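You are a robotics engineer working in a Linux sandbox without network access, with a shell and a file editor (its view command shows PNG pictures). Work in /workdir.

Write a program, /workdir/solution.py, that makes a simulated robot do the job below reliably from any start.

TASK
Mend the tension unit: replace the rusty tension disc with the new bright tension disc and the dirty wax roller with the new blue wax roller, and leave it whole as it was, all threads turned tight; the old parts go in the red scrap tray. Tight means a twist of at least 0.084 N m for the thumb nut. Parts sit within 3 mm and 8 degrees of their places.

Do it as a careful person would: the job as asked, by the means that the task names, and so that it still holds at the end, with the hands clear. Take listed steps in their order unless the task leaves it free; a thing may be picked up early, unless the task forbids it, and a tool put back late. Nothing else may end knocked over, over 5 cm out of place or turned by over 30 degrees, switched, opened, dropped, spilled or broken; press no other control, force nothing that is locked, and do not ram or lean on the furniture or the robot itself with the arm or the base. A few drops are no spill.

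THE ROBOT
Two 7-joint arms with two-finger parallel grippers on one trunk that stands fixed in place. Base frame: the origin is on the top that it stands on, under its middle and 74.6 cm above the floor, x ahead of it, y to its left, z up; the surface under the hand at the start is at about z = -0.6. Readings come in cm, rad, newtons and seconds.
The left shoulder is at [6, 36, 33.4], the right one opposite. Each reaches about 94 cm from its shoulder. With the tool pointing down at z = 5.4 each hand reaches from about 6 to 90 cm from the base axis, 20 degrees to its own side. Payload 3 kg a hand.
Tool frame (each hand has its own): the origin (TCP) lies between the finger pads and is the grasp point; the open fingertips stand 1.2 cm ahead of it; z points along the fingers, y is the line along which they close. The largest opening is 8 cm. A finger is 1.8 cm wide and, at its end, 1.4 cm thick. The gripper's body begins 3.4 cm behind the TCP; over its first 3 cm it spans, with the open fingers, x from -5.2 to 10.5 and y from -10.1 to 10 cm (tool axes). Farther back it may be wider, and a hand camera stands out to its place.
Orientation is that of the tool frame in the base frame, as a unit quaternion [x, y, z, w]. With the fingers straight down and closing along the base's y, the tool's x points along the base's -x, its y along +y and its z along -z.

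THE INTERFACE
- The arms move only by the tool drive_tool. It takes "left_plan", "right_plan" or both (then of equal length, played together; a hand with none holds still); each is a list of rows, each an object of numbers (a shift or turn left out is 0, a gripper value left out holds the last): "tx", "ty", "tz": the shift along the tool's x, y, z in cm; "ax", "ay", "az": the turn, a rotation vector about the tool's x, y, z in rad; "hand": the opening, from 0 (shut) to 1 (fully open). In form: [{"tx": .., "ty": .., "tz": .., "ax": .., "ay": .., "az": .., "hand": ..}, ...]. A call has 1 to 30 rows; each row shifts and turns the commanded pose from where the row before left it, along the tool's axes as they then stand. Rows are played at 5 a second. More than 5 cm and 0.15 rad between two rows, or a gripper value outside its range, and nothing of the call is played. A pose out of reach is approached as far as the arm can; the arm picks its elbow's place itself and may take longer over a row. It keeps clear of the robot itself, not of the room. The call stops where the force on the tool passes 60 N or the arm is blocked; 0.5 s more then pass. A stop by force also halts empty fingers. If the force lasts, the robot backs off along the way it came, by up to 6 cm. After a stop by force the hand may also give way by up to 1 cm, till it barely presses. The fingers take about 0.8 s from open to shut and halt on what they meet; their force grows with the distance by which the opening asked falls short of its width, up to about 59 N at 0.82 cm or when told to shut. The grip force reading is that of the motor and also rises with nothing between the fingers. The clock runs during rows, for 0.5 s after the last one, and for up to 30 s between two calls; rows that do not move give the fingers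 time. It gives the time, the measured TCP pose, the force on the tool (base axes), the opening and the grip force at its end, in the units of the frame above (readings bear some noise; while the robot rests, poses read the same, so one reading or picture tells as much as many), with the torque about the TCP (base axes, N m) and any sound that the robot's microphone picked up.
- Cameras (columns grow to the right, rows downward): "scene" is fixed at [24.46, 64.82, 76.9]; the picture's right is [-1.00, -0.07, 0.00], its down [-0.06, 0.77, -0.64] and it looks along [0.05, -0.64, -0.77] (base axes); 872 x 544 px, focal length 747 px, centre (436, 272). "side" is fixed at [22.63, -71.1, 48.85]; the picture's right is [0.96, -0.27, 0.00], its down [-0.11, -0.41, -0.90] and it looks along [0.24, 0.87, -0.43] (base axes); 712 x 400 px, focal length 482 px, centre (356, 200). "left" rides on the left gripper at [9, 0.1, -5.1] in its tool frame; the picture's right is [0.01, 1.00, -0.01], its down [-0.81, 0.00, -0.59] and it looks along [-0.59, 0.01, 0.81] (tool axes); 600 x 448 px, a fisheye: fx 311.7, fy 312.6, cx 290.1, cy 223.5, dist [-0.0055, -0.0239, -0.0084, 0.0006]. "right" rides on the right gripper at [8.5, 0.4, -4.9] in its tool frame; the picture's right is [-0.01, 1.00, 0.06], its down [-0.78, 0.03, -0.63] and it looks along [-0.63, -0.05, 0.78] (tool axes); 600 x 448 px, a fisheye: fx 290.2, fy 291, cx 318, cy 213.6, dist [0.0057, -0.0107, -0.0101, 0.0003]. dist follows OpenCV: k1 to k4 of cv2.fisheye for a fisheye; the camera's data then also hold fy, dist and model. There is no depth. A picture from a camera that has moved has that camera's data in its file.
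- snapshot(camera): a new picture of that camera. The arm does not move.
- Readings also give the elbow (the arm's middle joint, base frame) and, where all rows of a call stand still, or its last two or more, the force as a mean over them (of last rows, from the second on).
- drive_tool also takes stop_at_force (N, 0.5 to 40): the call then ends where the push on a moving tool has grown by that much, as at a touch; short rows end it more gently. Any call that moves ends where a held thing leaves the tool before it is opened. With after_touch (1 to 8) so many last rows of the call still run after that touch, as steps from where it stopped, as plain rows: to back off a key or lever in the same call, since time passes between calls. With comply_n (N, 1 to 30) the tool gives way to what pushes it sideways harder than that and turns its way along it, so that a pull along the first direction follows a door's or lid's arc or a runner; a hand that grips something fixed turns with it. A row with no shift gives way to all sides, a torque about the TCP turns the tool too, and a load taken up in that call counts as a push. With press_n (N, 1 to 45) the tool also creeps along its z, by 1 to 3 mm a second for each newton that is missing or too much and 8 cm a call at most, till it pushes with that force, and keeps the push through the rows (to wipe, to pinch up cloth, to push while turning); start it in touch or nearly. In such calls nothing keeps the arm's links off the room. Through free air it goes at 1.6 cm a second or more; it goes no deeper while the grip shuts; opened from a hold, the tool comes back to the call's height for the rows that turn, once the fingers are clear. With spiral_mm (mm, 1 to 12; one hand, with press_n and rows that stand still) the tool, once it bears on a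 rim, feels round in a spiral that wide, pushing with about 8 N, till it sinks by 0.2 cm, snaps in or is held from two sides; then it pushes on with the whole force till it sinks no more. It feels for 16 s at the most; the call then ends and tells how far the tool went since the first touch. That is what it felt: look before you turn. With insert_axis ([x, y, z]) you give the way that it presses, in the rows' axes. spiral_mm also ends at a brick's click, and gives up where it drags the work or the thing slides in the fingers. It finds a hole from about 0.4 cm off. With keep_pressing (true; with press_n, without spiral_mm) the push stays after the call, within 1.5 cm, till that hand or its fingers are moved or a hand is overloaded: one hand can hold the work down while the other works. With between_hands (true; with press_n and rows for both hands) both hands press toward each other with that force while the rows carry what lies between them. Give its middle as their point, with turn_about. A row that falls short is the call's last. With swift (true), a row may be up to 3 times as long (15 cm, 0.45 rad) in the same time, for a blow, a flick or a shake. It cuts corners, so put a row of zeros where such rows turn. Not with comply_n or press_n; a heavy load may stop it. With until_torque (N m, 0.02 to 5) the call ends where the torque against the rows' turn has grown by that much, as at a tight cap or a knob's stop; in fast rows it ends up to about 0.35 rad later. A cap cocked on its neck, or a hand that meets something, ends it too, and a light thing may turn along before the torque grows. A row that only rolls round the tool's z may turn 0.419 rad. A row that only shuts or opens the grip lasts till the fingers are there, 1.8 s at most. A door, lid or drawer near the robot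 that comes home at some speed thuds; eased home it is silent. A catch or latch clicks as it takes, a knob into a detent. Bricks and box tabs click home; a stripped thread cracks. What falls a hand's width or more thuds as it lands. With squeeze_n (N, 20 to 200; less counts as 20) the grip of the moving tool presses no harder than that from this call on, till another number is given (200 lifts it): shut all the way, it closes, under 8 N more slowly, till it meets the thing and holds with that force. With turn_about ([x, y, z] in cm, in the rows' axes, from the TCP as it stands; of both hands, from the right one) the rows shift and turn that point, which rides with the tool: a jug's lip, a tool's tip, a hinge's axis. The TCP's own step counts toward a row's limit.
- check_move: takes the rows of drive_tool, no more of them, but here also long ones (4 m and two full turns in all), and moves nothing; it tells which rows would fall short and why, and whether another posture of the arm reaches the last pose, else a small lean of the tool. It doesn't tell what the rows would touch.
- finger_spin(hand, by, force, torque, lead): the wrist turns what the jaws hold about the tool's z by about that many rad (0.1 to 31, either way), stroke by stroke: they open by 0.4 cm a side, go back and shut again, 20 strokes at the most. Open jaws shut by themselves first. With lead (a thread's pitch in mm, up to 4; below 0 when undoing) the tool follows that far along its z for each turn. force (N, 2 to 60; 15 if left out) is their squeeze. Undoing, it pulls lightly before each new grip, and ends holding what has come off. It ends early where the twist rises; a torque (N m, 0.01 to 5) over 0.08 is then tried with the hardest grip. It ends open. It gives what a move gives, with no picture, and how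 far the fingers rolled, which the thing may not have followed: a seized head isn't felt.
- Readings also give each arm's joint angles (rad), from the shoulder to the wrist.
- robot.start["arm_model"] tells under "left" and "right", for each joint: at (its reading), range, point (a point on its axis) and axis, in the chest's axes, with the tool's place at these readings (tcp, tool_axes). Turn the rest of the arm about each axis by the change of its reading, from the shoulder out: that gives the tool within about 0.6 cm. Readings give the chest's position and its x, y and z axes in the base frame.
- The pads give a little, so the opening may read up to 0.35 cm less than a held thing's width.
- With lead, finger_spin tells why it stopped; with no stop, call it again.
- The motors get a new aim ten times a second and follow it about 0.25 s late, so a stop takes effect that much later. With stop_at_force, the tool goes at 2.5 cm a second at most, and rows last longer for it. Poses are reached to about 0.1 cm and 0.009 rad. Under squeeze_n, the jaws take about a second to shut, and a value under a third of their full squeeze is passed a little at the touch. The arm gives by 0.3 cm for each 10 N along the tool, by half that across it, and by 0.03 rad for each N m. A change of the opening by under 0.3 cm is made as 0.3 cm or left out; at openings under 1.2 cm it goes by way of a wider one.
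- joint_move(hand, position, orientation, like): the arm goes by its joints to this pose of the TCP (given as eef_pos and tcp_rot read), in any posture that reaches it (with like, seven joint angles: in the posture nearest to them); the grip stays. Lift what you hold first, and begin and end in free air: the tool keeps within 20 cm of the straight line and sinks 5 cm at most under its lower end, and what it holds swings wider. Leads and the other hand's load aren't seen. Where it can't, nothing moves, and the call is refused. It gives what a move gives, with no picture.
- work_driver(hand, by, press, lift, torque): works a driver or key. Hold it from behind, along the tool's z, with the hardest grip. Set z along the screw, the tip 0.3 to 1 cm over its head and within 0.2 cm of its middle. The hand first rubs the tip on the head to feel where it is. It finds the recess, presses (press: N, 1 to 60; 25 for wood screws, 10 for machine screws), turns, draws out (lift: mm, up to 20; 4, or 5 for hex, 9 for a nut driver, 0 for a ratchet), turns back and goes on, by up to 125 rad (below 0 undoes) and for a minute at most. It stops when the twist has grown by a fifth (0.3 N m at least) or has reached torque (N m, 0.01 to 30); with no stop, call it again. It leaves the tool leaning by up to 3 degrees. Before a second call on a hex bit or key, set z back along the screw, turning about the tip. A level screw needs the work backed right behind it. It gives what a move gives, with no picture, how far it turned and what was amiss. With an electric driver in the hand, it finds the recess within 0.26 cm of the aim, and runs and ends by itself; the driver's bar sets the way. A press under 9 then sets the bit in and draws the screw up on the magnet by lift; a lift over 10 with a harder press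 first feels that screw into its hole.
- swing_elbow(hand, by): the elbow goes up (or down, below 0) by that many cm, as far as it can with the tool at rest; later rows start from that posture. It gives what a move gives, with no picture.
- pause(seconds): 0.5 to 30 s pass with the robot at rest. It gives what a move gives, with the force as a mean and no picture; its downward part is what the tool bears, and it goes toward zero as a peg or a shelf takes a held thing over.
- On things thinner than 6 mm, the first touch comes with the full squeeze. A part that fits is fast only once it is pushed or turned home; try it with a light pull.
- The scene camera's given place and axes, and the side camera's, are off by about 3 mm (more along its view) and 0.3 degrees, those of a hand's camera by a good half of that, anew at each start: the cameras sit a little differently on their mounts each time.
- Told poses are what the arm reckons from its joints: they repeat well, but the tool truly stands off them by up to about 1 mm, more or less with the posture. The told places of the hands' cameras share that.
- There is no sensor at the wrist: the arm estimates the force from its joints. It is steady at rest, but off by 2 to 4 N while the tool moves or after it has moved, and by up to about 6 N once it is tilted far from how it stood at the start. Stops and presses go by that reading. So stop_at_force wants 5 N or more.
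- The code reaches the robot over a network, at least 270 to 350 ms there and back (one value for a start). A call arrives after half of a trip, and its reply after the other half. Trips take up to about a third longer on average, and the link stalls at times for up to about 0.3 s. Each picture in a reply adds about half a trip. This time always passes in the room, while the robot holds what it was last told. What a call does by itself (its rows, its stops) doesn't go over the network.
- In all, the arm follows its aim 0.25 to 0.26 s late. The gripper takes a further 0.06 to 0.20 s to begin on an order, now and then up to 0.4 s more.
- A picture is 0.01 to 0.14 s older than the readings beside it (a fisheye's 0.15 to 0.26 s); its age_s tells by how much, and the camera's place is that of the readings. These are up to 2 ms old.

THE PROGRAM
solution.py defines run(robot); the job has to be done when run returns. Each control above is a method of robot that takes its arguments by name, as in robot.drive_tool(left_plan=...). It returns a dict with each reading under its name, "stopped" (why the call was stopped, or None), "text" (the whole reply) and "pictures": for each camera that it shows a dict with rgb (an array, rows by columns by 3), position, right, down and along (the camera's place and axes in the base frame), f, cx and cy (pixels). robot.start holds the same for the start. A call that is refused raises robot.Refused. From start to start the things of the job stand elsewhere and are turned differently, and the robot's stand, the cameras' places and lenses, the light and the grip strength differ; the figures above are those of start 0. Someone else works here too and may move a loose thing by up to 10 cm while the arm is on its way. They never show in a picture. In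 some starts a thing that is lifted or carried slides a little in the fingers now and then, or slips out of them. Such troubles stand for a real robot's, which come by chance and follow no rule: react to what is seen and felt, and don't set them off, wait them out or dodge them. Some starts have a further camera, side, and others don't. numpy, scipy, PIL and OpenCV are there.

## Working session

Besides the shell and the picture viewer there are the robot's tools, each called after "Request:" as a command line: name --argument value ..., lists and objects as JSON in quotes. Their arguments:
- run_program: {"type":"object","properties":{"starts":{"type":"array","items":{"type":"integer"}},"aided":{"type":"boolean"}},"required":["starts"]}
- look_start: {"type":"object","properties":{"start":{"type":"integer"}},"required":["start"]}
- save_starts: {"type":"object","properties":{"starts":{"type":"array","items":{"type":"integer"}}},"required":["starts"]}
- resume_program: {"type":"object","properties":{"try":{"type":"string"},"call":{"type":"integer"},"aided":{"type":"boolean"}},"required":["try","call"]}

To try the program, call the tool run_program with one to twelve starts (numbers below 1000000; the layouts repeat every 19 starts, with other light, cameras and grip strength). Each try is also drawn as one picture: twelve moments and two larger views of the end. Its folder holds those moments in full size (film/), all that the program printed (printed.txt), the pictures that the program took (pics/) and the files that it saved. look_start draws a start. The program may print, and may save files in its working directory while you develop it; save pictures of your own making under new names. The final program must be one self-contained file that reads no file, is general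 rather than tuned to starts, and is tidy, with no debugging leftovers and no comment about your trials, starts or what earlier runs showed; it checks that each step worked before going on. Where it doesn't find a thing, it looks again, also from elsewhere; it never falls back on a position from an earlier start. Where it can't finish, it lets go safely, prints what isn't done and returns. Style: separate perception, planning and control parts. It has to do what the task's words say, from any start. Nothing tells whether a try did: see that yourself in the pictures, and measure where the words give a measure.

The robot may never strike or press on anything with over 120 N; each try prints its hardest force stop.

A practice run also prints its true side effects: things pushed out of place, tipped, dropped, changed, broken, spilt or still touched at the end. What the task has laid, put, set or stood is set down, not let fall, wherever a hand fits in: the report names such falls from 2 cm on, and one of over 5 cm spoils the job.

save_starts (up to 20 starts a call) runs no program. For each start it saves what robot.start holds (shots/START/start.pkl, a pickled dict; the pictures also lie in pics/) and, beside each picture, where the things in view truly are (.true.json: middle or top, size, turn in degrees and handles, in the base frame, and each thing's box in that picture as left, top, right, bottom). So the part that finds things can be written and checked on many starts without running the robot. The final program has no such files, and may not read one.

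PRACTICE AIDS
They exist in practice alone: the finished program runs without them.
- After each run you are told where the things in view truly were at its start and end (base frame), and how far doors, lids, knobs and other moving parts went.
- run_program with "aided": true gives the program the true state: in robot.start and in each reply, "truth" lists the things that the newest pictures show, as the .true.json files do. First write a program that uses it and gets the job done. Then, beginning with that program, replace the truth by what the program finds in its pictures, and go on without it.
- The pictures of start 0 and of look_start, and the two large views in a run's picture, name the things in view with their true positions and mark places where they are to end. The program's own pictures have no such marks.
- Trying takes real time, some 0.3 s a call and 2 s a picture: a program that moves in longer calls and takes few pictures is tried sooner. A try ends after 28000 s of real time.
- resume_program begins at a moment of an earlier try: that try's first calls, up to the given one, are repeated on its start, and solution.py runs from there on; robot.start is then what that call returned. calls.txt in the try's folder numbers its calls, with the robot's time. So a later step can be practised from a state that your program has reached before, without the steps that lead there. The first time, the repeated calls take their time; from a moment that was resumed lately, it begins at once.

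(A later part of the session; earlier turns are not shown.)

```bash
cd /workdir && ls && wc -l src/*.py dev/*.py && cat src/a_head.py src/b_view.py src/c_shape.py
```

```text
dev
pics
runs
shots
solution.py
src
start0
v
   68 src/a_head.py
  122 src/b_view.py
  223 src/c_shape.py
  311 src/d_scene.py
  241 src/e_plan.py
  104 src/f_arm.py
  393 src/g_job.py
   61 dev/base.py
   13 dev/cam.py
   84 dev/data.py
   72 dev/hook.py
   14 dev/mont.py
   26 dev/t_dot.py
   20 dev/t_fit.py
   16 dev/t_hand.py
   10 dev/t_map.py
   20 dev/t_prof.py
   19 dev/t_scene.py
   16 dev/t_unit.py
 1833 total
"""Mends the tension unit: swaps the tension disc and the wax roller, and scraps the old ones.

Lengths are in cm and angles in rad, in the robot's base frame unless a name says otherwise.
The file has four parts: perception, planning, control, and the job that ties them together.
"""
from dataclasses import dataclass, field, replace

import cv2
import numpy as np
from scipy import ndimage
from scipy.optimize import least_squares
from scipy.spatial.transform import Rotation

UP = np.array([0.0, 0.0, 1.0])
HANDS = ("right", "left")


class Failed(Exception):
    """A step did not work, even after trying again."""


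class Mishap(Exception):
    """Something went otherwise than planned; the step can be tried again."""


def unit(v):
    return v / np.linalg.norm(v, axis=-1, keepdims=True)


def turned(rotvec):
    return Rotation.from_rotvec(rotvec).as_matrix()


def heading(yaw):
    return np.array([np.cos(yaw), np.sin(yaw), 0.0])


def at_height(point, z):
    return np.array([point[0], point[1], z], float)


def gap(a, b):
    """Level distance between two points."""
    return float(np.hypot(a[0] - b[0], a[1] - b[1]))


def wrapped(angle, period=2 * np.pi):
    return (angle + period / 2) % period - period / 2


def angle_between(a, b):
    return float(np.arccos(np.clip(a @ b, -1, 1)))


def swing(a, b):
    """The shortest rotation that takes direction a to direction b."""
    axis = np.cross(a, b)
    size = np.linalg.norm(axis)
    if size < 1e-9:
        return np.eye(3) if a @ b > 0 else turned(np.pi * unit(np.cross(a, [0.6, 0.8, 0.0])))
    return turned(axis / size * np.arctan2(size, a @ b))


def downward(yaw, pitch=0.0):
    """Tool axes with the fingers down and the camera looking along the heading yaw."""
    return turned(UP * yaw) @ turned([0.0, -pitch, 0.0]) @ np.diag([-1.0, 1.0, -1.0])


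# ------------------------------------------------------------------------------------------
# Perception
# ------------------------------------------------------------------------------------------

def camera_axes(picture):
    return Rotation.from_matrix(np.column_stack([picture[k] for k in ("right", "down", "along")])).as_matrix()


class Mount:
    """How a camera sits on its hand as told, how it is found to sit off that, and its colour cast."""

    def __init__(self, picture, tcp, axes):
        self.place = axes.T @ (np.asarray(picture["position"], float) - tcp)
        self.axes = axes.T @ camera_axes(picture)
        self.shift, self.turn = np.zeros(3), np.zeros(3)
        self.cast = None


def tones_of(rgb):
    """Logarithms of red over green, of blue over green, and of the brightness."""
    level = np.log(rgb + 6.0)
    return np.stack([level[..., 0] - level[..., 1], level[..., 2] - level[..., 1],
                     np.log(rgb.mean(-1) + 6.0)], -1)


class View:
    """One picture of a hand camera, with the pose of the tool that carried it."""

    def __init__(self, picture, mount, opening, loaded=False):
        self.rgb = np.asarray(picture["rgb"], np.float32)
        self.mount, self.opening, self.loaded = mount, opening, loaded
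        self.axes = camera_axes(picture) @ mount.axes.T
        self.tcp = np.asarray(picture["position"], float) - self.axes @ mount.place
        self.focal = np.array([picture["f"], picture["fy"]])
        self.centre = np.array([picture["cx"], picture["cy"]])
        self.distortion = np.asarray(picture["dist"], float)
        self._slopes = {}
        self._tones = None

    @property
    def eye(self):
        return self.tcp + self.axes @ (self.mount.place + self.mount.shift)

    @property
    def eye_axes(self):
        return self.axes @ turned(self.mount.turn) @ self.mount.axes

    def _bent(self, angle):
        k, square = self.distortion, angle * angle
        return angle * (1 + square * (k[0] + square * (k[1] + square * (k[2] + square * k[3]))))

    def project(self, points):
        local = (points - self.eye) @ self.eye_axes
        radius = np.maximum(np.hypot(local[..., 0], local[..., 1]), 1e-9)
        angle = np.minimum(np.arctan2(radius, local[..., 2]), 1.3)
        return self.centre + local[..., :2] * self.focal * (self._bent(angle) / radius)[..., None]

    def ray(self, pixel):
        offset = (np.asarray(pixel) - self.centre) / self.focal
        angle = radius = max(np.linalg.norm(offset), 1e-9)
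        for _ in range(12):
            angle += radius - self._bent(angle)
        return self.eye_axes @ np.append(offset / radius * np.sin(angle), np.cos(angle))

    def sees(self, points):
        """Whether points lie in the picture and not behind the own hand."""
        pixels = self.project(points)
        size = np.array(self.rgb.shape[1::-1])
        seen = np.all((pixels > 3) & (pixels < size - 4), -1)
        seen &= unit(points - self.eye) @ self.eye_axes[:, 2] > 0.6
        eye, local = self.mount.place, (points - self.tcp) @ self.axes
        for x in (-1.0, 0.2, 1.4):
            share = (eye[0] - x) / np.maximum(eye[0] - local[..., 0], 1e-6)
            out = np.abs(eye[1] + share * (local[..., 1] - eye[1])) - self.opening / 2
            z = eye[2] + share * (local[..., 2] - eye[2])
            finger = (out > -0.5) & (out < 2.3 + 0.6 * (1.2 - z)) & (z < 1.5)
            load = self.loaded & (out < 0.3) & (z < 2.9)
            seen &= ~((share < 1) & (finger | load | (z < -2.8)))
        return seen

    @property
    def tones(self):
        """The picture's tones less those of the table top."""
        if self._tones is None:
            tones = tones_of(cv2.GaussianBlur(self.rgb, (0, 0), 0.8))
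            some = tones[20:280:4, 80:520:4].reshape(-1, 3)
            some = some[some[:, 2] > 3.5]
            if self.mount.cast is None:
                cast = np.zeros(2)
                for reach in (0.45, 0.25, 0.12, 0.08):
                    cast = np.median(some[np.linalg.norm(some[:, :2] - cast, axis=1) < reach, :2], 0)
                self.mount.cast = cast
            grey = some[np.linalg.norm(some[:, :2] - self.mount.cast, axis=1) < 0.08]
            level = np.median(grey[:, 2]) if len(grey) > 50 else np.log(120.0)
            self._tones = tones - np.append(self.mount.cast, level).astype(np.float32)
        return self._tones

    def tones_at(self, points):
        return sampled(self.tones, self.project(points))

    def slopes(self, blur):
        """How the three colours change along the columns and along the rows."""
        if blur not in self._slopes:
            smooth = cv2.GaussianBlur(np.sqrt(self.rgb + 10), (0, 0), blur)
            self._slopes[blur] = [cv2.Scharr(smooth, -1, *order, scale=np.hypot(blur, 1.0) / 32)
                                  for order in ((1, 0), (0, 1))]
        return self._slopes[blur]


def sampled(image, pixels):
    """An image's values at an array of pixel positions."""
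    flat = pixels.reshape(-1, pixels.shape[-2], 2).astype(np.float32)
    values = cv2.remap(image, flat, None, cv2.INTER_LINEAR, borderMode=cv2.BORDER_REPLICATE)
    return values.reshape(pixels.shape[:-1] + image.shape[2:])


def level_grid(middle, half, step):
    """A square level grid of points round a middle; its rows go along x."""
    line = np.arange(-half, half + step / 2, step)
    return middle + np.stack(np.broadcast_arrays(line[:, None], line[None, :], 0.0), -1)


def between(value, low, high, soft):
    """1 inside a range, falling to 0 over a soft margin round it."""
    return np.clip(np.minimum(value - low, high - value) / soft + 1, 0, 1)


@dataclass(frozen=True)
class Colour:
    """Ranges of the three tones, taken against the table's."""
    red: tuple
    blue: tuple
    light: tuple

    def likeness(self, tones):
        return (between(tones[..., 0], *self.red, 0.06) * between(tones[..., 1], *self.blue, 0.08)
                * between(tones[..., 2], *self.light, 0.12))


@dataclass(frozen=True)
class Part:
    """A round part at its nominal size. Each ring is a circular edge: radius, height, kind."""
    name: str
    radius: float
    height: float
    colour: Colour
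    rings: tuple
    reach: float              # how far under its top the fingertips take it
    proof: float              # the least evidence for a fit to count as this part
    two_sided: bool = False   # the same either way up
    square: float = 0.0       # side of its square hole


SURE, LIKELY, SEATED = 0.52, 0.42, 0.36    # scores of a fit

GREY = Colour((-0.06, 0.06), (-0.05, 0.05), (-0.4, 0.22))
RED = Colour((0.8, 4), (-0.9, 0.9), (-2, 0.5))
PLATE = Colour((-5, -0.55), (-0.6, 0.7), (-1.2, 0.5))
SHINE = Colour((-0.08, 0.12), (-0.12, 0.06), (0.2, 2))
COLOURLESS = Colour((-0.12, 0.16), (-0.2, 0.1), (-1.2, 2))

DISC_RINGS = ((2.23, 0.97, "top"), (2.08, 0.96, "top hole"), (1.98, 0.40, "crease"),
              (0.52, 0.19, "top hole"), (2.14, 0.33, "foot"), (0.52, 0.0, "foot hole"))
ROLLER_RINGS = ((2.1, 1.54, "top"), (2.1, 0.0, "foot"))

NUT = Part("thumb nut", 1.39, 1.16, Colour((-0.25, 0.15), (-0.15, 0.25), (-4, -0.7)),
           ((1.40, 1.09, "top outline"), (1.40, 0.07, "foot outline"), (0.48, 1.16, "top hole"),
            (0.48, 0.0, "foot hole")), reach=0.95, proof=16, two_sided=True)
WEIGHT = Part("tension weight", 1.36, 2.0, Colour((0.15, 0.7), (-5, -0.6), (-1.6, 0.5)),
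              ((1.32, 1.96, "top outline"), (1.32, 0.04, "foot outline"), (0.55, 2.0, "top hole"),
               (0.55, 0.0, "foot hole")), reach=1.0, proof=17, two_sided=True)
CAP = Part("retaining cap", 1.44, 1.37, Colour((0.1, 0.5), (-5, -0.85), (-0.8, 0.7)),
           ((1.40, 1.33, "top outline"), (1.43, 0.0, "foot outline"), (0.42, 0.0, "foot hole")),
           reach=1.15, proof=14)
OLD_DISC = Part("rusty tension disc", 2.2, 0.97, Colour((0.4, 2), (-3, -0.35), (-2.2, -0.1)),
                DISC_RINGS, reach=0.8, proof=45)
NEW_DISC = replace(OLD_DISC, name="bright tension disc", colour=SHINE)
OLD_ROLLER = Part("dirty wax roller", 2.1, 1.54, Colour((0.1, 0.35), (-0.9, -0.25), (-1.2, 0.12)),
                  ROLLER_RINGS, reach=1.3, proof=28, two_sided=True, square=1.05)
NEW_ROLLER = replace(OLD_ROLLER, name="blue wax roller", colour=Colour((-0.5, -0.18), (0.03, 0.36), (-0.3, 0.8)))


@dataclass
class Pose:
    """Where a part is: its middle, the direction of its top, and that of a side of its square hole."""
    middle: np.ndarray
    axis: np.ndarray = field(default_factory=UP.copy)
    side: np.ndarray = None
    scale: float = 1.0
    score: float = 0.0        # how much of its outline lies on image edges
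    evidence: float = 0.0     # the same, weighed by the length of the outline

    @property
    def tilt(self):
        return angle_between(self.axis, UP)

    def moved(self, rotation, shift):
        """This pose as seen from a frame in which the present one stands at rotation and shift."""
        side = None if self.side is None else rotation @ self.side
        return replace(self, middle=rotation @ self.middle + shift, axis=rotation @ self.axis, side=side)

    def cross_axes(self):
        first = swing(UP, self.axis)[:, 0] if self.side is None else self.side
        return first, np.cross(self.axis, first)


def outline(part, pose, view):
    """Points on the part's edges that a view should show, and the edges' directions there."""
    first, second = pose.cross_axes()
    axis, scale = pose.axis, pose.scale
    foot = pose.middle - axis * part.height * scale / 2
    points, directions = [], []
    for radius, height, kind in part.rings:
        angles = np.linspace(0, 2 * np.pi, int(14 + 18 * radius), endpoint=False)[:, None]
        outward = np.cos(angles) * first + np.sin(angles) * second
        ring = foot + scale * (height * axis + radius * outward)
        to_eye = unit(view.eye - ring)
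        wall = np.sum(outward * to_eye, 1)
        face = to_eye @ axis * (-1 if kind.startswith("foot") else 1)
        if kind == "crease":
            shown = (wall < -0.08) & (face > 0.3)
        elif kind.endswith("hole"):
            shown = face > 0.3
        elif kind.endswith("outline"):
            shown = wall * face < 0
        else:
            shown = (wall > 0) | (face > 0)
        points.append(ring[shown])
        directions.append(np.cross(axis, outward[shown]))
    to_eye = view.eye - pose.middle
    across = to_eye - axis * (to_eye @ axis)
    if np.linalg.norm(across) > 0.5 * np.linalg.norm(to_eye):
        low = min(height for radius, height, _ in part.rings if radius > 0.9 * part.radius)
        cosine = part.radius * scale / np.linalg.norm(across)
        heights = np.arange(low + 0.2, part.height - 0.15, 0.25)[:, None]
        for sign in (-1, 1):
            outward = cosine * unit(across) + sign * np.sqrt(1 - cosine ** 2) * np.cross(axis, unit(across))
            points.append(foot + scale * (heights * axis + part.radius * outward))
            directions.append(np.tile(axis, (len(heights), 1)))
    if pose.side is not None:
        face = pose.middle + np.sign(to_eye @ axis) * axis * part.height * scale / 2
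        steps = np.linspace(-0.35, 0.35, 6)[:, None]
        for out, along in ((first, second), (-first, second), (second, first), (-second, first)):
            points.append(face + part.square * scale * (out / 2 + steps * along))
            directions.append(np.tile(along, (len(steps), 1)))
    points, directions = np.vstack(points), np.vstack(directions)
    seen = view.sees(points) | (np.linalg.norm(points - view.tcp, axis=1) < 3)
    seen &= seen.mean() > 0.6
    return points[seen], directions[seen]


def edges_across(view, pixels, normals, reach, count=6):
    """For each pixel, the offsets and strengths of the best image edges on a line through it."""
    offsets = np.arange(-reach - 1, reach + 1.01, 0.5)
    line = pixels[:, None] + offsets[:, None] * normals[:, None]
    by_column, by_row = (sampled(slope, line) for slope in view.slopes(0.7))
    nx, ny = normals[:, 0, None, None], normals[:, 1, None, None]
    across = np.linalg.norm(by_column * nx + by_row * ny, axis=-1)
    along = np.linalg.norm(by_column * ny - by_row * nx, axis=-1)
    across = ndimage.gaussian_filter1d(across, 0.8, axis=1)
    strength = np.maximum(across ** 2 - 2 * along ** 2, 0) / (across ** 2 + 0.08 ** 2)
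    strength *= 0.6 + 0.4 * across / (across + 0.4)
    before, here, after = across[:, :-2], across[:, 1:-1], across[:, 2:]
    strength = strength[:, 1:-1] * ((here > before) & (here >= after))
    places = offsets[1:-1] + np.clip(0.25 * (after - before) / np.maximum(2 * here - before - after, 1e-6), -1, 1)
    best = np.argsort(-strength, axis=1)[:, :count]
    return np.take_along_axis(places, best, 1), np.take_along_axis(strength, best, 1)


def edge_model(part, pose, views, frame, spread):
    """The outline's nearby image edges, and how far each of the seven changes of the pose moves it."""
    rates, places, strengths = [], [], []
    for view in views:
        points, directions = outline(part, pose, view)
        if len(points) < 20:
            continue
        pixels = view.project(points)
        normals = unit(view.project(points + 1e-3 * directions) - pixels)[:, ::-1] * [1, -1]
        push = np.column_stack([np.sum((view.project(points + 1e-3 * step) - pixels) * normals, 1) * 1e3
                                for step in np.eye(3)])
        arms = points - pose.middle
        rate = np.column_stack([push @ frame, np.cross(arms, push) @ frame, np.sum(arms * push, 1)])
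        reach = float(np.clip(2.2 * np.linalg.norm(rate * spread, axis=1).max(), 4, 30))
        found = edges_across(view, pixels, normals, reach)
        rates.append(rate), places.append(found[0]), strengths.append(found[1])
    return [np.vstack(rows).astype(np.float32) for rows in (rates, places, strengths)] if rates else None


def edge_support(model, changes, width):
    """For each change of the pose, the mean strength of the image edges that the outline then lies on."""
    rates, places, strengths = model
    miss = ((changes.astype(np.float32) @ rates.T)[..., None] - places) / np.float32(width)
    return (strengths / (1 + miss * miss)).max(-1).mean(-1)


def fit(part, pose, views, shift=0.3, tilt=0.0, size=0.0, frame=np.eye(3)):
    """The pose near a given one at which the part's outline lies best on the edges in the views.

    shift, tilt and size tell how far off the given pose may be, along and about the frame's axes.
    """
    spread = np.concatenate([np.broadcast_to(shift, 3), np.broadcast_to(tilt, 3), [size]])
    if pose.side is not None:
        spread[3:6] = np.maximum(spread[3:6], 0.06 * np.abs(pose.axis @ frame))
    chance = np.random.default_rng(0)
    total = np.zeros(7)
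    stiffness = 0.004 / np.maximum(spread, 1e-6) ** 2
    for share in (1.0, 0.5, 0.2):
        model = edge_model(part, pose, views, frame, spread * share)
        if model is None:
            return replace(pose, score=0.0, evidence=0.0)
        changes = chance.normal(size=(600, 7)) * spread * share
        for width in np.geomspace(1 + 2 * share, 0.8, 9):
            merit = edge_support(model, changes, width) - (changes + total) ** 2 @ stiffness
            best = changes[np.argsort(-merit)[:25]]
            blend = chance.normal(size=(200, len(best))) / np.sqrt(len(best))
            changes = np.vstack([best, best[chance.integers(0, 12, 200)] + 0.8 * blend @ (best - best.mean(0))])
        change = best[:3].mean(0)
        total += change
        rotation = turned(frame @ change[3:6])
        pose = pose.moved(rotation, pose.middle - rotation @ pose.middle + frame @ change[:3])
        pose.scale *= 1 + change[6]
        pose.score = float(edge_support(model, change[None], 1.2)[0])
        pose.evidence = (pose.score - 0.2) * len(model[0]) / len(views)
    return pose


def with_square(part, pose, view):
    """The pose with the direction of the square hole's side, as the view shows it."""
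    if not part.square:
        return pose
    first, second = replace(pose, side=None).cross_axes()
    face = pose.middle + pose.axis * np.sign((view.eye - pose.middle) @ pose.axis) * part.height * pose.scale / 2
    flat = level_grid(np.zeros(3), 1.15, 0.03)
    light = np.exp(view.tones_at(face + flat[..., :1] * first + flat[..., 1:2] * second)[..., 2])
    hole = largest_patch(light < (np.percentile(light, 12) + np.percentile(light, 55)) / 2)
    spots = flat[hole] @ [1, 1j, 0]
    angle = np.angle(-np.sum((spots - spots.mean()) ** 4)) / 4
    return replace(pose, side=np.cos(angle) * first + np.sin(angle) * second)


def largest_patch(mask):
    labels, _ = ndimage.label(mask)
    return labels == 1 + np.argmax(np.bincount(labels.ravel(), minlength=2)[1:])
```

```bash
cd /workdir && cat src/d_scene.py src/e_plan.py
```

```text
@dataclass
class Block:
    """An upright thing: a box with rounded corners, whose top may rise along its first axis."""
    middle: np.ndarray
    top: float
    half: tuple = (0.0, 0.0)
    yaw: float = 0.0
    rounding: float = 0.0
    slope: float = 0.0

    def local(self, points):
        return (points[..., :2] - self.middle[:2]) @ turned(UP * self.yaw)[:2, :2]

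    def point(self, first, second):
        return at_height(self.middle, self.top) + turned(UP * self.yaw) @ [first, second, 0.0]

    def beside(self, points):
        """Level distance from the block, below 0 inside it."""
        out = np.abs(self.local(points)) - self.half
        return np.linalg.norm(np.maximum(out, 0), axis=-1) + np.minimum(out.max(-1), 0) - self.rounding

    def above(self, points):
        rise = self.slope * np.minimum(self.local(points)[..., 0] - self.half[0], 0)
        return (points[..., 2] - self.top - rise) / np.hypot(1, self.slope)


# The unit's build at its nominal size. Heights count from the top of the tension stud.
POST_SPACING = 9.67
TABLE_LEVEL, PLATE_LEVEL, PIN_LEVEL = -8.8, -5.6, -1.65
SEAT_LEVEL = {NUT: -1.16, WEIGHT: -3.68, OLD_DISC: -3.88, NEW_DISC: -3.88,
              CAP: -2.66, OLD_ROLLER: -4.56, NEW_ROLLER: -4.56}
ON_STUD = (NUT, WEIGHT, OLD_DISC, NEW_DISC)
TRAY_RIM, TRAY_FLOOR, BOARD_TOP = 2.9, 0.4, 1.2


class Bench:
    """What is known of the workplace."""

    def __init__(self, shoulders):
        self.shoulders = shoulders
        self.table, self.scale = -0.6, 1.0
        self.stud = self.pin = None
        self.plate = self.tray = self.board = self.leaflet = None
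        self.parts = {}

    def set_posts(self, stud, pin):
        self.scale = gap(stud, pin) / POST_SPACING
        self.stud, self.pin = stud, at_height(pin, stud[2] + PIN_LEVEL * self.scale)
        self.table = stud[2] + TABLE_LEVEL * self.scale
        self.plate = Block((stud + pin) / 2, stud[2] + PLATE_LEVEL * self.scale,
                           (13 * self.scale, 3.6 * self.scale), np.arctan2(*(pin - stud)[1::-1]))

    def post(self, part):
        return self.stud if part in ON_STUD else self.pin

    def lying(self, part, ground):
        """The pose of a part that lies flat on a point."""
        return Pose(ground + UP * part.height * self.scale / 2, scale=self.scale)

    def seat(self, part):
        pose = self.lying(part, at_height(self.post(part), self.stud[2] + SEAT_LEVEL[part] * self.scale))
        return replace(pose, side=heading(self.plate.yaw) if part.square else None)

    def ground(self, point):
        """The height of what a part would lie on at a point."""
        if self.tray is not None and self.tray.beside(point) < 0:
            return self.table + TRAY_FLOOR
        for block in (self.plate, self.board):
            if block is not None and block.beside(point) < 0:
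                return block.top
        return self.table

    def tall_blocks(self):
        blocks = [Block(shoulder, 40.0, rounding=8.0) for shoulder in self.shoulders.values()]
        blocks.append(Block(np.zeros(3), 40.0, rounding=10.0))
        return blocks + ([self.leaflet] if self.leaflet is not None else [])

    def blocks(self, without=None):
        """Everything that a hand could run into."""
        blocks = self.tall_blocks() + [Block(np.zeros(3), self.table, (500.0, 500.0))]
        blocks += [Block(shoulder, 0.3, (10.0, 9.5)) for shoulder in self.shoulders.values()]
        blocks += [block for block in (self.plate, self.board) if block is not None]
        if self.stud is not None:
            blocks += [Block(post, post[2], rounding=0.5) for post in (self.stud, self.pin)]
            blocks += [Block(self.plate.point(end * 11.5 * self.scale, 0), self.plate.top + 3.0,
                             (0.4, 1.1), self.plate.yaw) for end in (-1, 1)]
            blocks.append(replace(self.plate, top=self.table + 0.8, half=(15 * self.scale, 1.5)))
        if self.tray is not None:
            length, width = self.tray.half
            for sign in (-1, 1):
                blocks.append(replace(self.tray, middle=self.tray.point(sign * (length - 0.3), 0), half=(0.3, width)))
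                blocks.append(replace(self.tray, middle=self.tray.point(0, sign * (width - 0.3)), half=(length, 0.3)))
        for part, pose in self.parts.items():
            if part is not without:
                rise = part.height / 2 * abs(pose.axis[2]) + part.radius * np.sin(pose.tilt)
                blocks.append(Block(pose.middle, pose.middle[2] + rise * self.scale, rounding=part.radius * self.scale))
        return blocks

    def in_sight(self, view, points):
        """Whether a view shows points, with no tall thing in between."""
        seen = view.sees(points)
        for block in self.tall_blocks():
            for share in np.linspace(0, 0.8, 9):
                on_ray = points + share * (view.eye - points)
                seen &= (block.beside(on_ray) > 0) | (block.above(on_ray) > 1)
        return seen


def mosaic(views, grid):
    """The tones on a level grid, each from the views that look down on it most steeply."""
    weights = np.array([view.sees(grid) * unit(view.eye - grid)[..., 2] ** 12 for view in views])
    weights /= weights.sum(0) + 1e-12
    return sum(weight[..., None] * view.tones_at(grid) for weight, view in zip(weights, views))


def patches(mask, grid, least_area):
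    """The points of each large enough patch of a mask over a grid."""
    labels, _ = ndimage.label(mask)
    areas = np.bincount(labels.ravel()) * gap(grid[0, 0], grid[0, 1]) ** 2
    return [grid[labels == k] for k in range(1, len(areas)) if areas[k] > least_area]


def block_round(points):
    middle, size, degrees = cv2.minAreaRect(points[:, :2].astype(np.float32))
    yaw = np.radians(degrees) + (np.pi / 2 if size[1] > size[0] else 0)
    return Block(at_height(middle, 0), points[0, 2], (max(size) / 2, min(size) / 2), yaw)


def work_area(z):
    return level_grid(np.array([38.0, 10.0, z]), 58, 0.25)[140:372]


def find_tray(views, bench):
    grid = work_area(bench.table + TRAY_RIM)
    for points in patches(RED.likeness(mosaic(views, grid)) > 0.5, grid, 90):
        tray = block_round(points)
        if 7 < tray.half[0] < 10.5 and 5.3 < tray.half[1] < 8:
            return tray
    return None


def find_plate(views, bench):
    grid = work_area(bench.table + PLATE_LEVEL - TABLE_LEVEL)
    mask = ndimage.binary_closing(PLATE.likeness(mosaic(views, grid)) > 0.5, np.ones((1, 28)))
    plates = [block_round(points) for points in patches(mask, grid, 100)]
    plates = [plate for plate in plates if 10 < plate.half[0] < 17 and plate.half[1] < 6.5]
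    return min(plates, key=lambda plate: plate.middle[0], default=None)


def find_furniture(views, bench):
    """The spare parts' board and the standing leaflet; None for one that isn't there."""
    grid = work_area(bench.table + BOARD_TOP / 2)
    tones = mosaic(views, grid)
    mask = (np.hypot(tones[..., 0], tones[..., 1]) > 0.06) | (np.abs(tones[..., 2]) > 0.4)
    for block in [bench.plate, bench.tray] + [Block(s, 0.0, (10.0, 9.5)) for s in bench.shoulders.values()]:
        mask &= block.beside(grid) > 1.5
    mask = ndimage.binary_fill_holes(ndimage.binary_closing(mask, iterations=2)).astype(np.uint8)
    core = cv2.morphologyEx(mask, cv2.MORPH_OPEN, cv2.getStructuringElement(cv2.MORPH_ELLIPSE, (29, 29)))
    board = leaflet = None
    for points in sorted(patches(core, grid, 80), key=len):
        block = block_round(points)
        if block.middle[0] > bench.plate.middle[0] + 14 and abs(block.middle[1] - 10) < 45:
            leaflet = leaflet_behind(points, bench.table)
        elif gap(block.middle, bench.plate.middle) < 40 and block.half[0] < 13:
            board = replace(block, top=bench.table + BOARD_TOP)
    return board, leaflet


def leaflet_behind(points, table):
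    """A sheet that leans back from the long near edge of a patch."""
    hull = cv2.approxPolyDP(cv2.convexHull(points[:, :2].astype(np.float32)), 0.6, True)[:, 0]
    edges = np.roll(hull, -1, 0) - hull
    edge = edges[np.argmin(edges[:, 1])]
    yaw = np.arctan2(edge[0], -edge[1])
    back, across = (points[:, :2] @ turned(UP * yaw)[:2, :2]).T
    foot = across[back < back.min() + 4]
    middle = turned(UP * yaw) @ [back.min() + 10, (foot.min() + foot.max()) / 2, 0]
    return Block(middle, table + 31, (10.0, np.ptp(foot) / 2), yaw, rounding=0.3, slope=1.55)


def sightings(part, view, bench, middle, reach):
    """Round patches of the part's colour near a middle: how plain each is, and where it would lie."""
    step = 0.2
    grid = level_grid(at_height(middle, bench.table + 1.2), reach, step)
    tones = view.tones_at(grid)
    likeness = part.colour.likeness(tones)
    if part.colour is SHINE:
        busy = np.minimum(np.hypot(*np.gradient(tones[..., 2])) / 0.1, 1)
        likeness = np.maximum(likeness, busy * COLOURLESS.likeness(tones))
    radii = np.linalg.norm(level_grid(np.zeros(3), part.radius + 1.6, step), axis=-1) - part.radius
    inside, around = radii < 0, (radii > 0.6) & (radii < 1.6)
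    kernel = inside / inside.sum() - around / around.sum()
    response = cv2.filter2D((likeness * view.sees(grid)).astype(np.float32), -1, kernel)
    peaks = (response == ndimage.maximum_filter(response, 21)) & (response > 0.2)
    found = []
    for plainness, point in sorted(zip(response[peaks], grid[peaks]), key=lambda peak: -peak[0])[:12]:
        sight = unit(point - view.eye)
        point = view.eye + sight * (bench.ground(point) + part.height / 2 - view.eye[2]) / sight[2]
        if sight[2] < -0.6 and bench.in_sight(view, point[None])[0] and all(gap(point, p) > 2 for _, p in found):
            found.append((float(plainness), point))
    return found[:4]


def colour_share(part, pose, view):
    """How much of what the view shows inside the part's outline has the part's colour."""
    first, second = pose.cross_axes()
    angles = np.linspace(0, 2 * np.pi, 24, endpoint=False)[:, None]
    tones = view.tones_at(pose.middle + 0.75 * part.radius * (np.cos(angles) * first + np.sin(angles) * second))
    return float((COLOURLESS if part.colour is SHINE else part.colour).likeness(tones).mean())


def refit(part, pose, views, shift=0.15, tilt=0.08, frame=np.eye(3)):
    """A close fit, whose score also counts the colour."""
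    pose = fit(part, with_square(part, pose, views[0]), views, shift, tilt, frame=frame)
    trust = min(1.0, np.mean([colour_share(part, pose, view) for view in views]) / 0.6)
    return replace(pose, score=pose.score * trust, evidence=pose.evidence * trust)


def likely_places(part, views, bench):
    """Where views from far above may show a loose part, the likeliest place first."""
    ranked = []
    for view in views:
        for plainness, point in sightings(part, view, bench, view.eye, 34):
            pose = refit(part, Pose(point, scale=bench.scale), [view], 0.4, 0.15)
            ranked.append((plainness * pose.evidence, point))
    places = []
    for _, point in sorted(ranked, key=lambda entry: -entry[0]):
        if all(gap(point, place) > 5 for place in places):
            places.append(point)
    return places


def trial_axes(part, flat):
    if flat:
        return [UP] if part.two_sided else [UP, -UP]
    leans = (0.5, 1.05, 1.57) if part.two_sided else (0.5, 1.05, 1.57, 2.1, 2.65)
    return [turned(lean * heading(yaw)) @ UP for lean in leans for yaw in np.arange(7) * 0.9 + lean]


def pose_at(part, views, bench, point):
    """The pose of a loose part that the first of some views shows behind a point."""
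    frame = swing(UP, unit(views[0].eye - point))
    best = Pose(point, evidence=-np.inf)
    for flat in (True, False):
        poses = [fit(part, Pose(point, axis, scale=bench.scale), views, (0.3, 0.3, 0.7), 0.08 if flat else 0.2,
                     frame=frame) for axis in trial_axes(part, flat)]
        poses = [refit(part, pose, views) for pose in sorted(poses, key=lambda pose: -pose.evidence)[:3]]
        best = max(poses + [best], key=lambda pose: pose.evidence)
        if best.score > SURE and best.tilt < 0.1:
            break
    return replace(best, axis=-best.axis) if part.two_sided and best.axis[2] < 0 else best


def pose_in_hand(part, expected, view):
    """The pose of a held part, which can only have slid or swung between the pads."""
    def settled(start, shift, swing_by):
        pose = fit(part, start, [view], (shift, 0.15, shift), (0.02, swing_by, 0.0), frame=view.axes)
        return refit(part, pose, [view], (0.12, 0.05, 0.12), (0.01, 0.06, 0.0), view.axes)

    poses = [settled(expected, 0.25, 0.1)]
    if poses[0].score < 0.58 or np.linalg.norm(poses[0].middle - expected.middle) > 0.25:
        for x, z, lean in np.ndindex(3, 2, 3):
            start = replace(expected, middle=expected.middle + view.axes @ [0.6 * (x - 1), 0, 0.5 * z], side=None,
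                            axis=turned(view.axes[:, 1] * 0.35 * (lean - 1)) @ expected.axis)
            poses.append(settled(start, 0.35, 0.2))
    return max(poses, key=lambda pose: pose.evidence)


def top_part(part, view, bench):
    """The pose of the nut or the cap in a view from above the unit, or None."""
    z = bench.table - TABLE_LEVEL + SEAT_LEVEL[part] + part.height / 2
    grid = level_grid(at_height(bench.plate.middle, z), 12, 0.2)
    likeness = part.colour.likeness(view.tones_at(grid)) * view.sees(grid) * (bench.plate.beside(grid) < 0)
    point = grid.reshape(-1, 3)[np.argmax(ndimage.gaussian_filter(likeness, 5))]
    frame = swing(UP, unit(view.eye - point))
    pose = fit(part, Pose(point), [view], (0.4, 0.4, 0.3), size=0.04, frame=frame)
    return pose if pose.score > LIKELY and colour_share(part, pose, view) > 0.4 else None


def is_bare(view, spot, radius, colour):
    grid = level_grid(spot, radius, 0.2)
    tones = view.tones_at(grid[np.linalg.norm(grid - spot, axis=-1) < radius])
    return colour.likeness(tones).mean() > 0.8


def stud_pixel(view, guess):
    """Where a view shows the bright end of the stud in the black nut."""
    for _ in range(3):
        grid = level_grid(guess, 0.7, 0.02)
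        light = np.exp(view.tones_at(grid)[..., 2])
        dot = largest_patch(light > (np.percentile(light, 40) + np.percentile(light, 94)) / 2)
        guess = grid[ndimage.binary_fill_holes(dot)].mean(0)
    return view.project(guess)


def calibrate_on_stud(views, nut):
    """Finds the stud's end from views all round it, and with it how the camera truly sits."""
    mount, pixels = views[0].mount, []
    for view in views:
        seen = fit(NUT, nut, [view], 0.35)
        pixels.append(stud_pixel(view, seen.middle + UP * NUT.height * seen.scale / 2))

    def misses(values):
        mount.shift, mount.turn = values[3:6], values[6:]
        errors = [(view.project(values[:3]) - pixel) / 0.6 for view, pixel in zip(views, pixels)]
        return np.concatenate(errors + [mount.shift / 0.15, mount.turn / 0.003])

    values = least_squares(misses, np.append(nut.middle, np.zeros(6)), x_scale=[1] * 6 + [0.03] * 3).x
    return values[:3], float(np.abs(misses(values)[:-6]).max() * 0.6)


# ------------------------------------------------------------------------------------------
# Planning
# ------------------------------------------------------------------------------------------

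FINGERTIP = 1.2       # from the TCP to the ends of the fingers
WRIST = 21.0          # from the TCP back to the wrist
LOOK_PITCH = -0.45    # at this pitch the camera looks nearly straight down
YAWS = np.arange(24) * np.pi / 12


@dataclass
class Stance:
    """A pose of a tool."""
    tcp: np.ndarray
    axes: np.ndarray

    @property
    def yaw(self):
        ahead = -swing(self.axes[:, 2], -UP) @ self.axes[:, 0]
        return float(np.arctan2(ahead[1], ahead[0]))

    def shifted(self, shift):
        return Stance(self.tcp + shift, self.axes)

    def raised(self, height):
        return self.shifted(UP * height)

    def at_least(self, z):
        return self.raised(max(z - self.tcp[2], 0.0))

    def backed(self, distance):
        return self.shifted(-distance * self.axes[:, 2])

    def local(self, pose):
        return pose.moved(self.axes.T, -self.axes.T @ self.tcp)

    def world(self, pose):
        return pose.moved(self.axes, self.tcp)


@dataclass
class Limb:
    """The build of an arm, as far as planning needs it."""
    shoulder: np.ndarray
    roll_range: tuple
    camera: np.ndarray

    def polar(self, point):
        return gap(point, self.shoulder), float(np.arctan2(*(point - self.shoulder)[1::-1]))

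    def roll(self, stance):
        """About where the last joint stands in a stance."""
        middle = np.mean(self.roll_range)
        return middle + wrapped(self.polar(stance.tcp)[1] - stance.yaw - middle)

    def strain(self, stance):
        """0 for an easy stance, rising toward the ends of the arm's range; infinite beyond them."""
        roll = self.roll(stance)
        spare = min(roll - self.roll_range[0], self.roll_range[1] - roll)
        stretch = gap(stance.backed(WRIST).tcp, self.shoulder)
        if spare < 0.3 or not 28 < stretch < 76:
            return np.inf
        return 0.25 * abs(roll) + max(0.8 - spare, 0) + 0.1 * max(abs(stretch - 52) - 19, 0)

    def hand_points(self, opening):
        """Points on the underside of the hand in the tool's frame, the fingertips first."""
        fingers = [(x, sign * (opening / 2 + out), z)
                   for out, z in ((0, FINGERTIP), (0.7, FINGERTIP), (1.4, FINGERTIP), (1.7, 0.3), (2.2, -0.6),
                                  (3.0, -1.6), (4.0, -2.6))
                   for x in (-0.9, 0, 0.9) for sign in (-1, 1)]
        body = [(x, y, z) for x, z in ((-3.3, -4.6), (-2.1, -3.4), (0, -3.4), (2.1, -3.4), (3.3, -4.6))
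                for y in np.linspace(-10.2, 10.2, 15)]
        box = [(x, y, -4.2) for x in (-5.2, -4.0) for y in (-2.2, -1.1, 0, 1.1, 2.2)]
        camera = [self.camera + (x, y, 0.4) for x in (-2, -0.7, 0.7, 2) for y in (-2.2, -0.7, 0.7, 2.2)]
        return np.array(fingers + body + box + camera)

    def clearance(self, stances, opening, blocks):
        """For each stance, about how far hand and forearm stay from the blocks."""
        tcps, axes = np.array([s.tcp for s in stances]), np.array([s.axes for s in stances])
        hand = self.hand_points(opening)
        wrists = tcps - WRIST * axes[:, :, 2]
        inward = unit((self.shoulder - wrists) * [1, 1, 0])
        forearm = [wrists + back * inward + side * np.cross(UP, inward) + UP * (0.3 * max(back - 12, 0) - 7)
                   for back in (-5, 2, 9, 16, 24, 32) for side in (-7, 0, 7)]
        points = np.concatenate([tcps[:, None] + hand @ axes.transpose(0, 2, 1), np.stack(forearm, 1)], 1)
        allowance = np.append(np.where(hand[:, 2] == FINGERTIP, 12.0, 1.0), np.ones(len(forearm)))
        return np.min([np.maximum(block.beside(points), (block.above(points) + 0.04) * allowance).min(1)
                       for block in blocks], 0)


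def cruise_height(bench):
    """A height of the TCP at which a held part passes over the unit."""
    return bench.table - TABLE_LEVEL * bench.scale + 4.0


def path(limb, waypoints, first_roll, step=4.0, turn=0.13):
    """Close stances through waypoints. They sweep round the shoulder and keep the wrist in its range."""
    stances = []
    rolls = [first_roll] + [limb.roll(stance) for stance in waypoints[1:]]
    for k, (start, goal) in enumerate(zip(waypoints, waypoints[1:])):
        if abs(wrapped(goal.yaw - start.yaw)) < 0.2 and gap(start.tcp, goal.tcp) < 3:
            rolls[k + 1] = rolls[k] + wrapped(rolls[k + 1] - rolls[k])
        ends = np.array([[*limb.polar(s.tcp), s.tcp[2], roll, *s.axes[:, 2]]
                         for s, roll in ((start, rolls[k]), (goal, rolls[k + 1]))])
        change = ends[1] - ends[0]
        length = np.linalg.norm([change[0], change[1] * ends[:, 0].max(), change[2]])
        angle = abs(change[1] - change[3]) + 1.2 * angle_between(start.axes[:, 2], goal.axes[:, 2])
        count = int(max(length / step, angle / turn)) + 1
        for share in np.arange(1, count + 1) / count:
            radius, bearing, z, roll, *pointing = ends[0] + share * change
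            stances.append(Stance(at_height(limb.shoulder + radius * heading(bearing), z),
                                  swing(-UP, unit(np.array(pointing))) @ downward(bearing - roll)))
    return stances


def route(limb, bench, start, first_roll, goal):
    """Waypoints from a stance to the cruising height over a goal that keep off the tall things."""
    low = cruise_height(bench)
    up, over = start.at_least(low), goal.at_least(low)
    routes = [[up, over]]
    if bench.plate is not None:
        hub = [bench.plate.middle[0] + 2, (up.tcp[1] + over.tcp[1]) / 2, max(up.tcp[2], over.tcp[2])]
        radius, bearing = limb.polar(np.array(hub))
        hub = at_height(limb.shoulder + max(radius, 32) * heading(bearing), hub[2])
        routes.append([up, Stance(hub, downward(bearing)), over])
    routes += [[up, up.at_least(z), over.at_least(z), over] for z in (low + 8, low + 16, low + 24)]
    margins = [limb.clearance(path(limb, waypoints, first_roll, 2.0), 8.0, bench.tall_blocks()).min()
               for waypoints in routes]
    return routes[int(np.argmax(np.minimum(margins, min(2.5, max(margins) - 0.2))))]


def ranked(limb, bench, options, opening, without=None, least=0.25):
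    """The stances among (stance, cost) options that the arm can take and come to, the best first."""
    options = [(stance, cost + limb.strain(stance)) for stance, cost in options]
    options = [option for option in options if np.isfinite(option[1])]
    if not options:
        return []
    stances, costs = zip(*options)
    blocks = bench.blocks(without)
    room = np.minimum(limb.clearance(stances, opening, blocks),
                      limb.clearance([stance.backed(2.5) for stance in stances], opening, blocks))
    return [stances[k] for k in np.argsort(costs - 1.2 * np.minimum(room, 2.0)) if room[k] > least]


def overlooks(limb, bench, point, z):
    """Stances at about the height z from which the camera looks straight down on a point."""
    options = []
    for yaw in YAWS:
        axes = downward(yaw, LOOK_PITCH)
        for rise in (0, 5, 10, 16):
            for ahead in (2, -3, 7):
                tcp = at_height(point - axes @ limb.camera - ahead * heading(yaw), z + rise)
                options.append((Stance(tcp, axes), 0.15 * rise + 0.1 * abs(ahead - 2)))
    return ranked(limb, bench, options, 8.0, least=1.5)


def side_looks(limb, bench, point, yaw):
    """Stances, near a heading if it can be, from which the camera sees a point aslant."""
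    options = [(Stance(at_height(point - short * heading(yaw + turn), cruise_height(bench) + rise),
                       downward(yaw + turn)), abs(wrapped(turn)) + 0.15 * rise + 0.1 * abs(short - 3))
               for turn in YAWS for rise in (0, 5, 10) for short in (3, 0)]
    return ranked(limb, bench, options, 8.0, least=1.5)


def grasp_stance(part, pose, closing, lean=0.0):
    """The grasp across the part along a closing direction, with the fingers leaning off its axis."""
    top = pose.axis if pose.axis[2] >= 0 else -pose.axis
    closing = unit(closing - top * (closing @ top))
    pointing = turned(closing * lean) @ -top
    depth = (part.reach - part.height / 2) * pose.scale
    return Stance(pose.middle + pointing * (depth - FINGERTIP),
                  np.column_stack([np.cross(closing, pointing), closing, pointing]))


def grasps(limb, bench, part, pose, opening):
    """Ways to take a part, the best first."""
    leans = [0.0] if min(pose.tilt, np.pi - pose.tilt) < 0.1 else np.arange(-8, 9) * 0.2
    options = [(grasp_stance(part, pose, heading(yaw), lean), 1.5 * abs(lean)) for yaw in YAWS for lean in leans
               if abs(heading(yaw) @ pose.axis) < 0.6]
    return ranked(limb, bench, options, opening, part)


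def carrying(held, axes, middle):
    """The stance nearest to some tool axes that stands a held part upright with its middle at a point."""
    axis = axes @ held.axis
    axes = swing(axis, UP if axis[2] >= 0 else -UP) @ axes
    return Stance(middle - axes @ held.middle, axes)


def squared(held, axes, target):
    """As carrying, to a target pose, with the square hole turned as the target's."""
    stance = carrying(held, axes, target.middle)
    if target.side is None:
        return stance
    side = stance.axes @ held.side
    turn = wrapped(np.arctan2(np.cross(side, target.side)[2], side @ target.side), np.pi / 2)
    return carrying(held, turned(UP * turn) @ stance.axes, target.middle)


def is_handy(part, held):
    """Whether a part sits in the fingers so that it can be put on its post."""
    upright = abs(held.axis[2]) if part.two_sided else -held.axis[2]
    if part is NUT:
        return upright > np.cos(0.09) and abs(held.middle[0]) < 0.25
    return upright > np.cos(0.3) and abs(held.middle[0]) < 0.75


def placings(limb, bench, part, held, targets):
    """Stances that bring a held part to one of some (pose, cost) targets, the best first."""
    options = [(squared(held, downward(yaw), target), cost) for target, cost in targets
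               for yaw in (YAWS if target.side is None else YAWS[::6])]
    return ranked(limb, bench, options, 2 * part.radius * bench.scale + 1.0, part, least=0.0)


def free_spots(bench, part, limbs, shunned):
    """Roomy places on the table near the part's post that all the given arms reach, with their costs."""
    grid = level_grid(at_height(bench.post(part), bench.table), 26, 1.0).reshape(-1, 3)
    room = np.min([block.beside(grid) - (3 if block.top > bench.table + 12 else 0)
                   for block in bench.blocks(part) if block.top > bench.table + 0.1]
                  + [np.linalg.norm((grid - spot)[:, :2], axis=1) for spot in shunned], 0)
    cost = 0.05 * np.linalg.norm(grid - bench.post(part), axis=1) - 0.5 * np.minimum(room, 7.0)
    for limb in limbs:
        cost += 0.4 * np.maximum(np.abs(np.linalg.norm((grid - limb.shoulder)[:, :2], axis=1) - 50) - 16, 0)
    spots = []
    for k in np.argsort(cost):
        if room[k] > 3.5 and len(spots) < 5 and all(gap(grid[k], pose.middle) > 4 for pose, _ in spots):
            spots.append((bench.lying(part, grid[k]), cost[k]))
    return spots


def tray_spots(bench, part):
    """Places on the tray's floor that no other part takes up, with their costs."""
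    spots = []
    for along in (-3.2, 3.2, -4.2, 4.2, -2.0, 2.0):
        for across in (0.0, -1.5, 1.5):
            point = at_height(bench.tray.point(along, across), bench.table + TRAY_FLOOR)
            if all(gap(point, pose.middle) > 5.2 for other, pose in bench.parts.items() if other is not part):
                spots.append((bench.lying(part, point), abs(abs(along) - 3.2) + abs(across)))
    return spots
```

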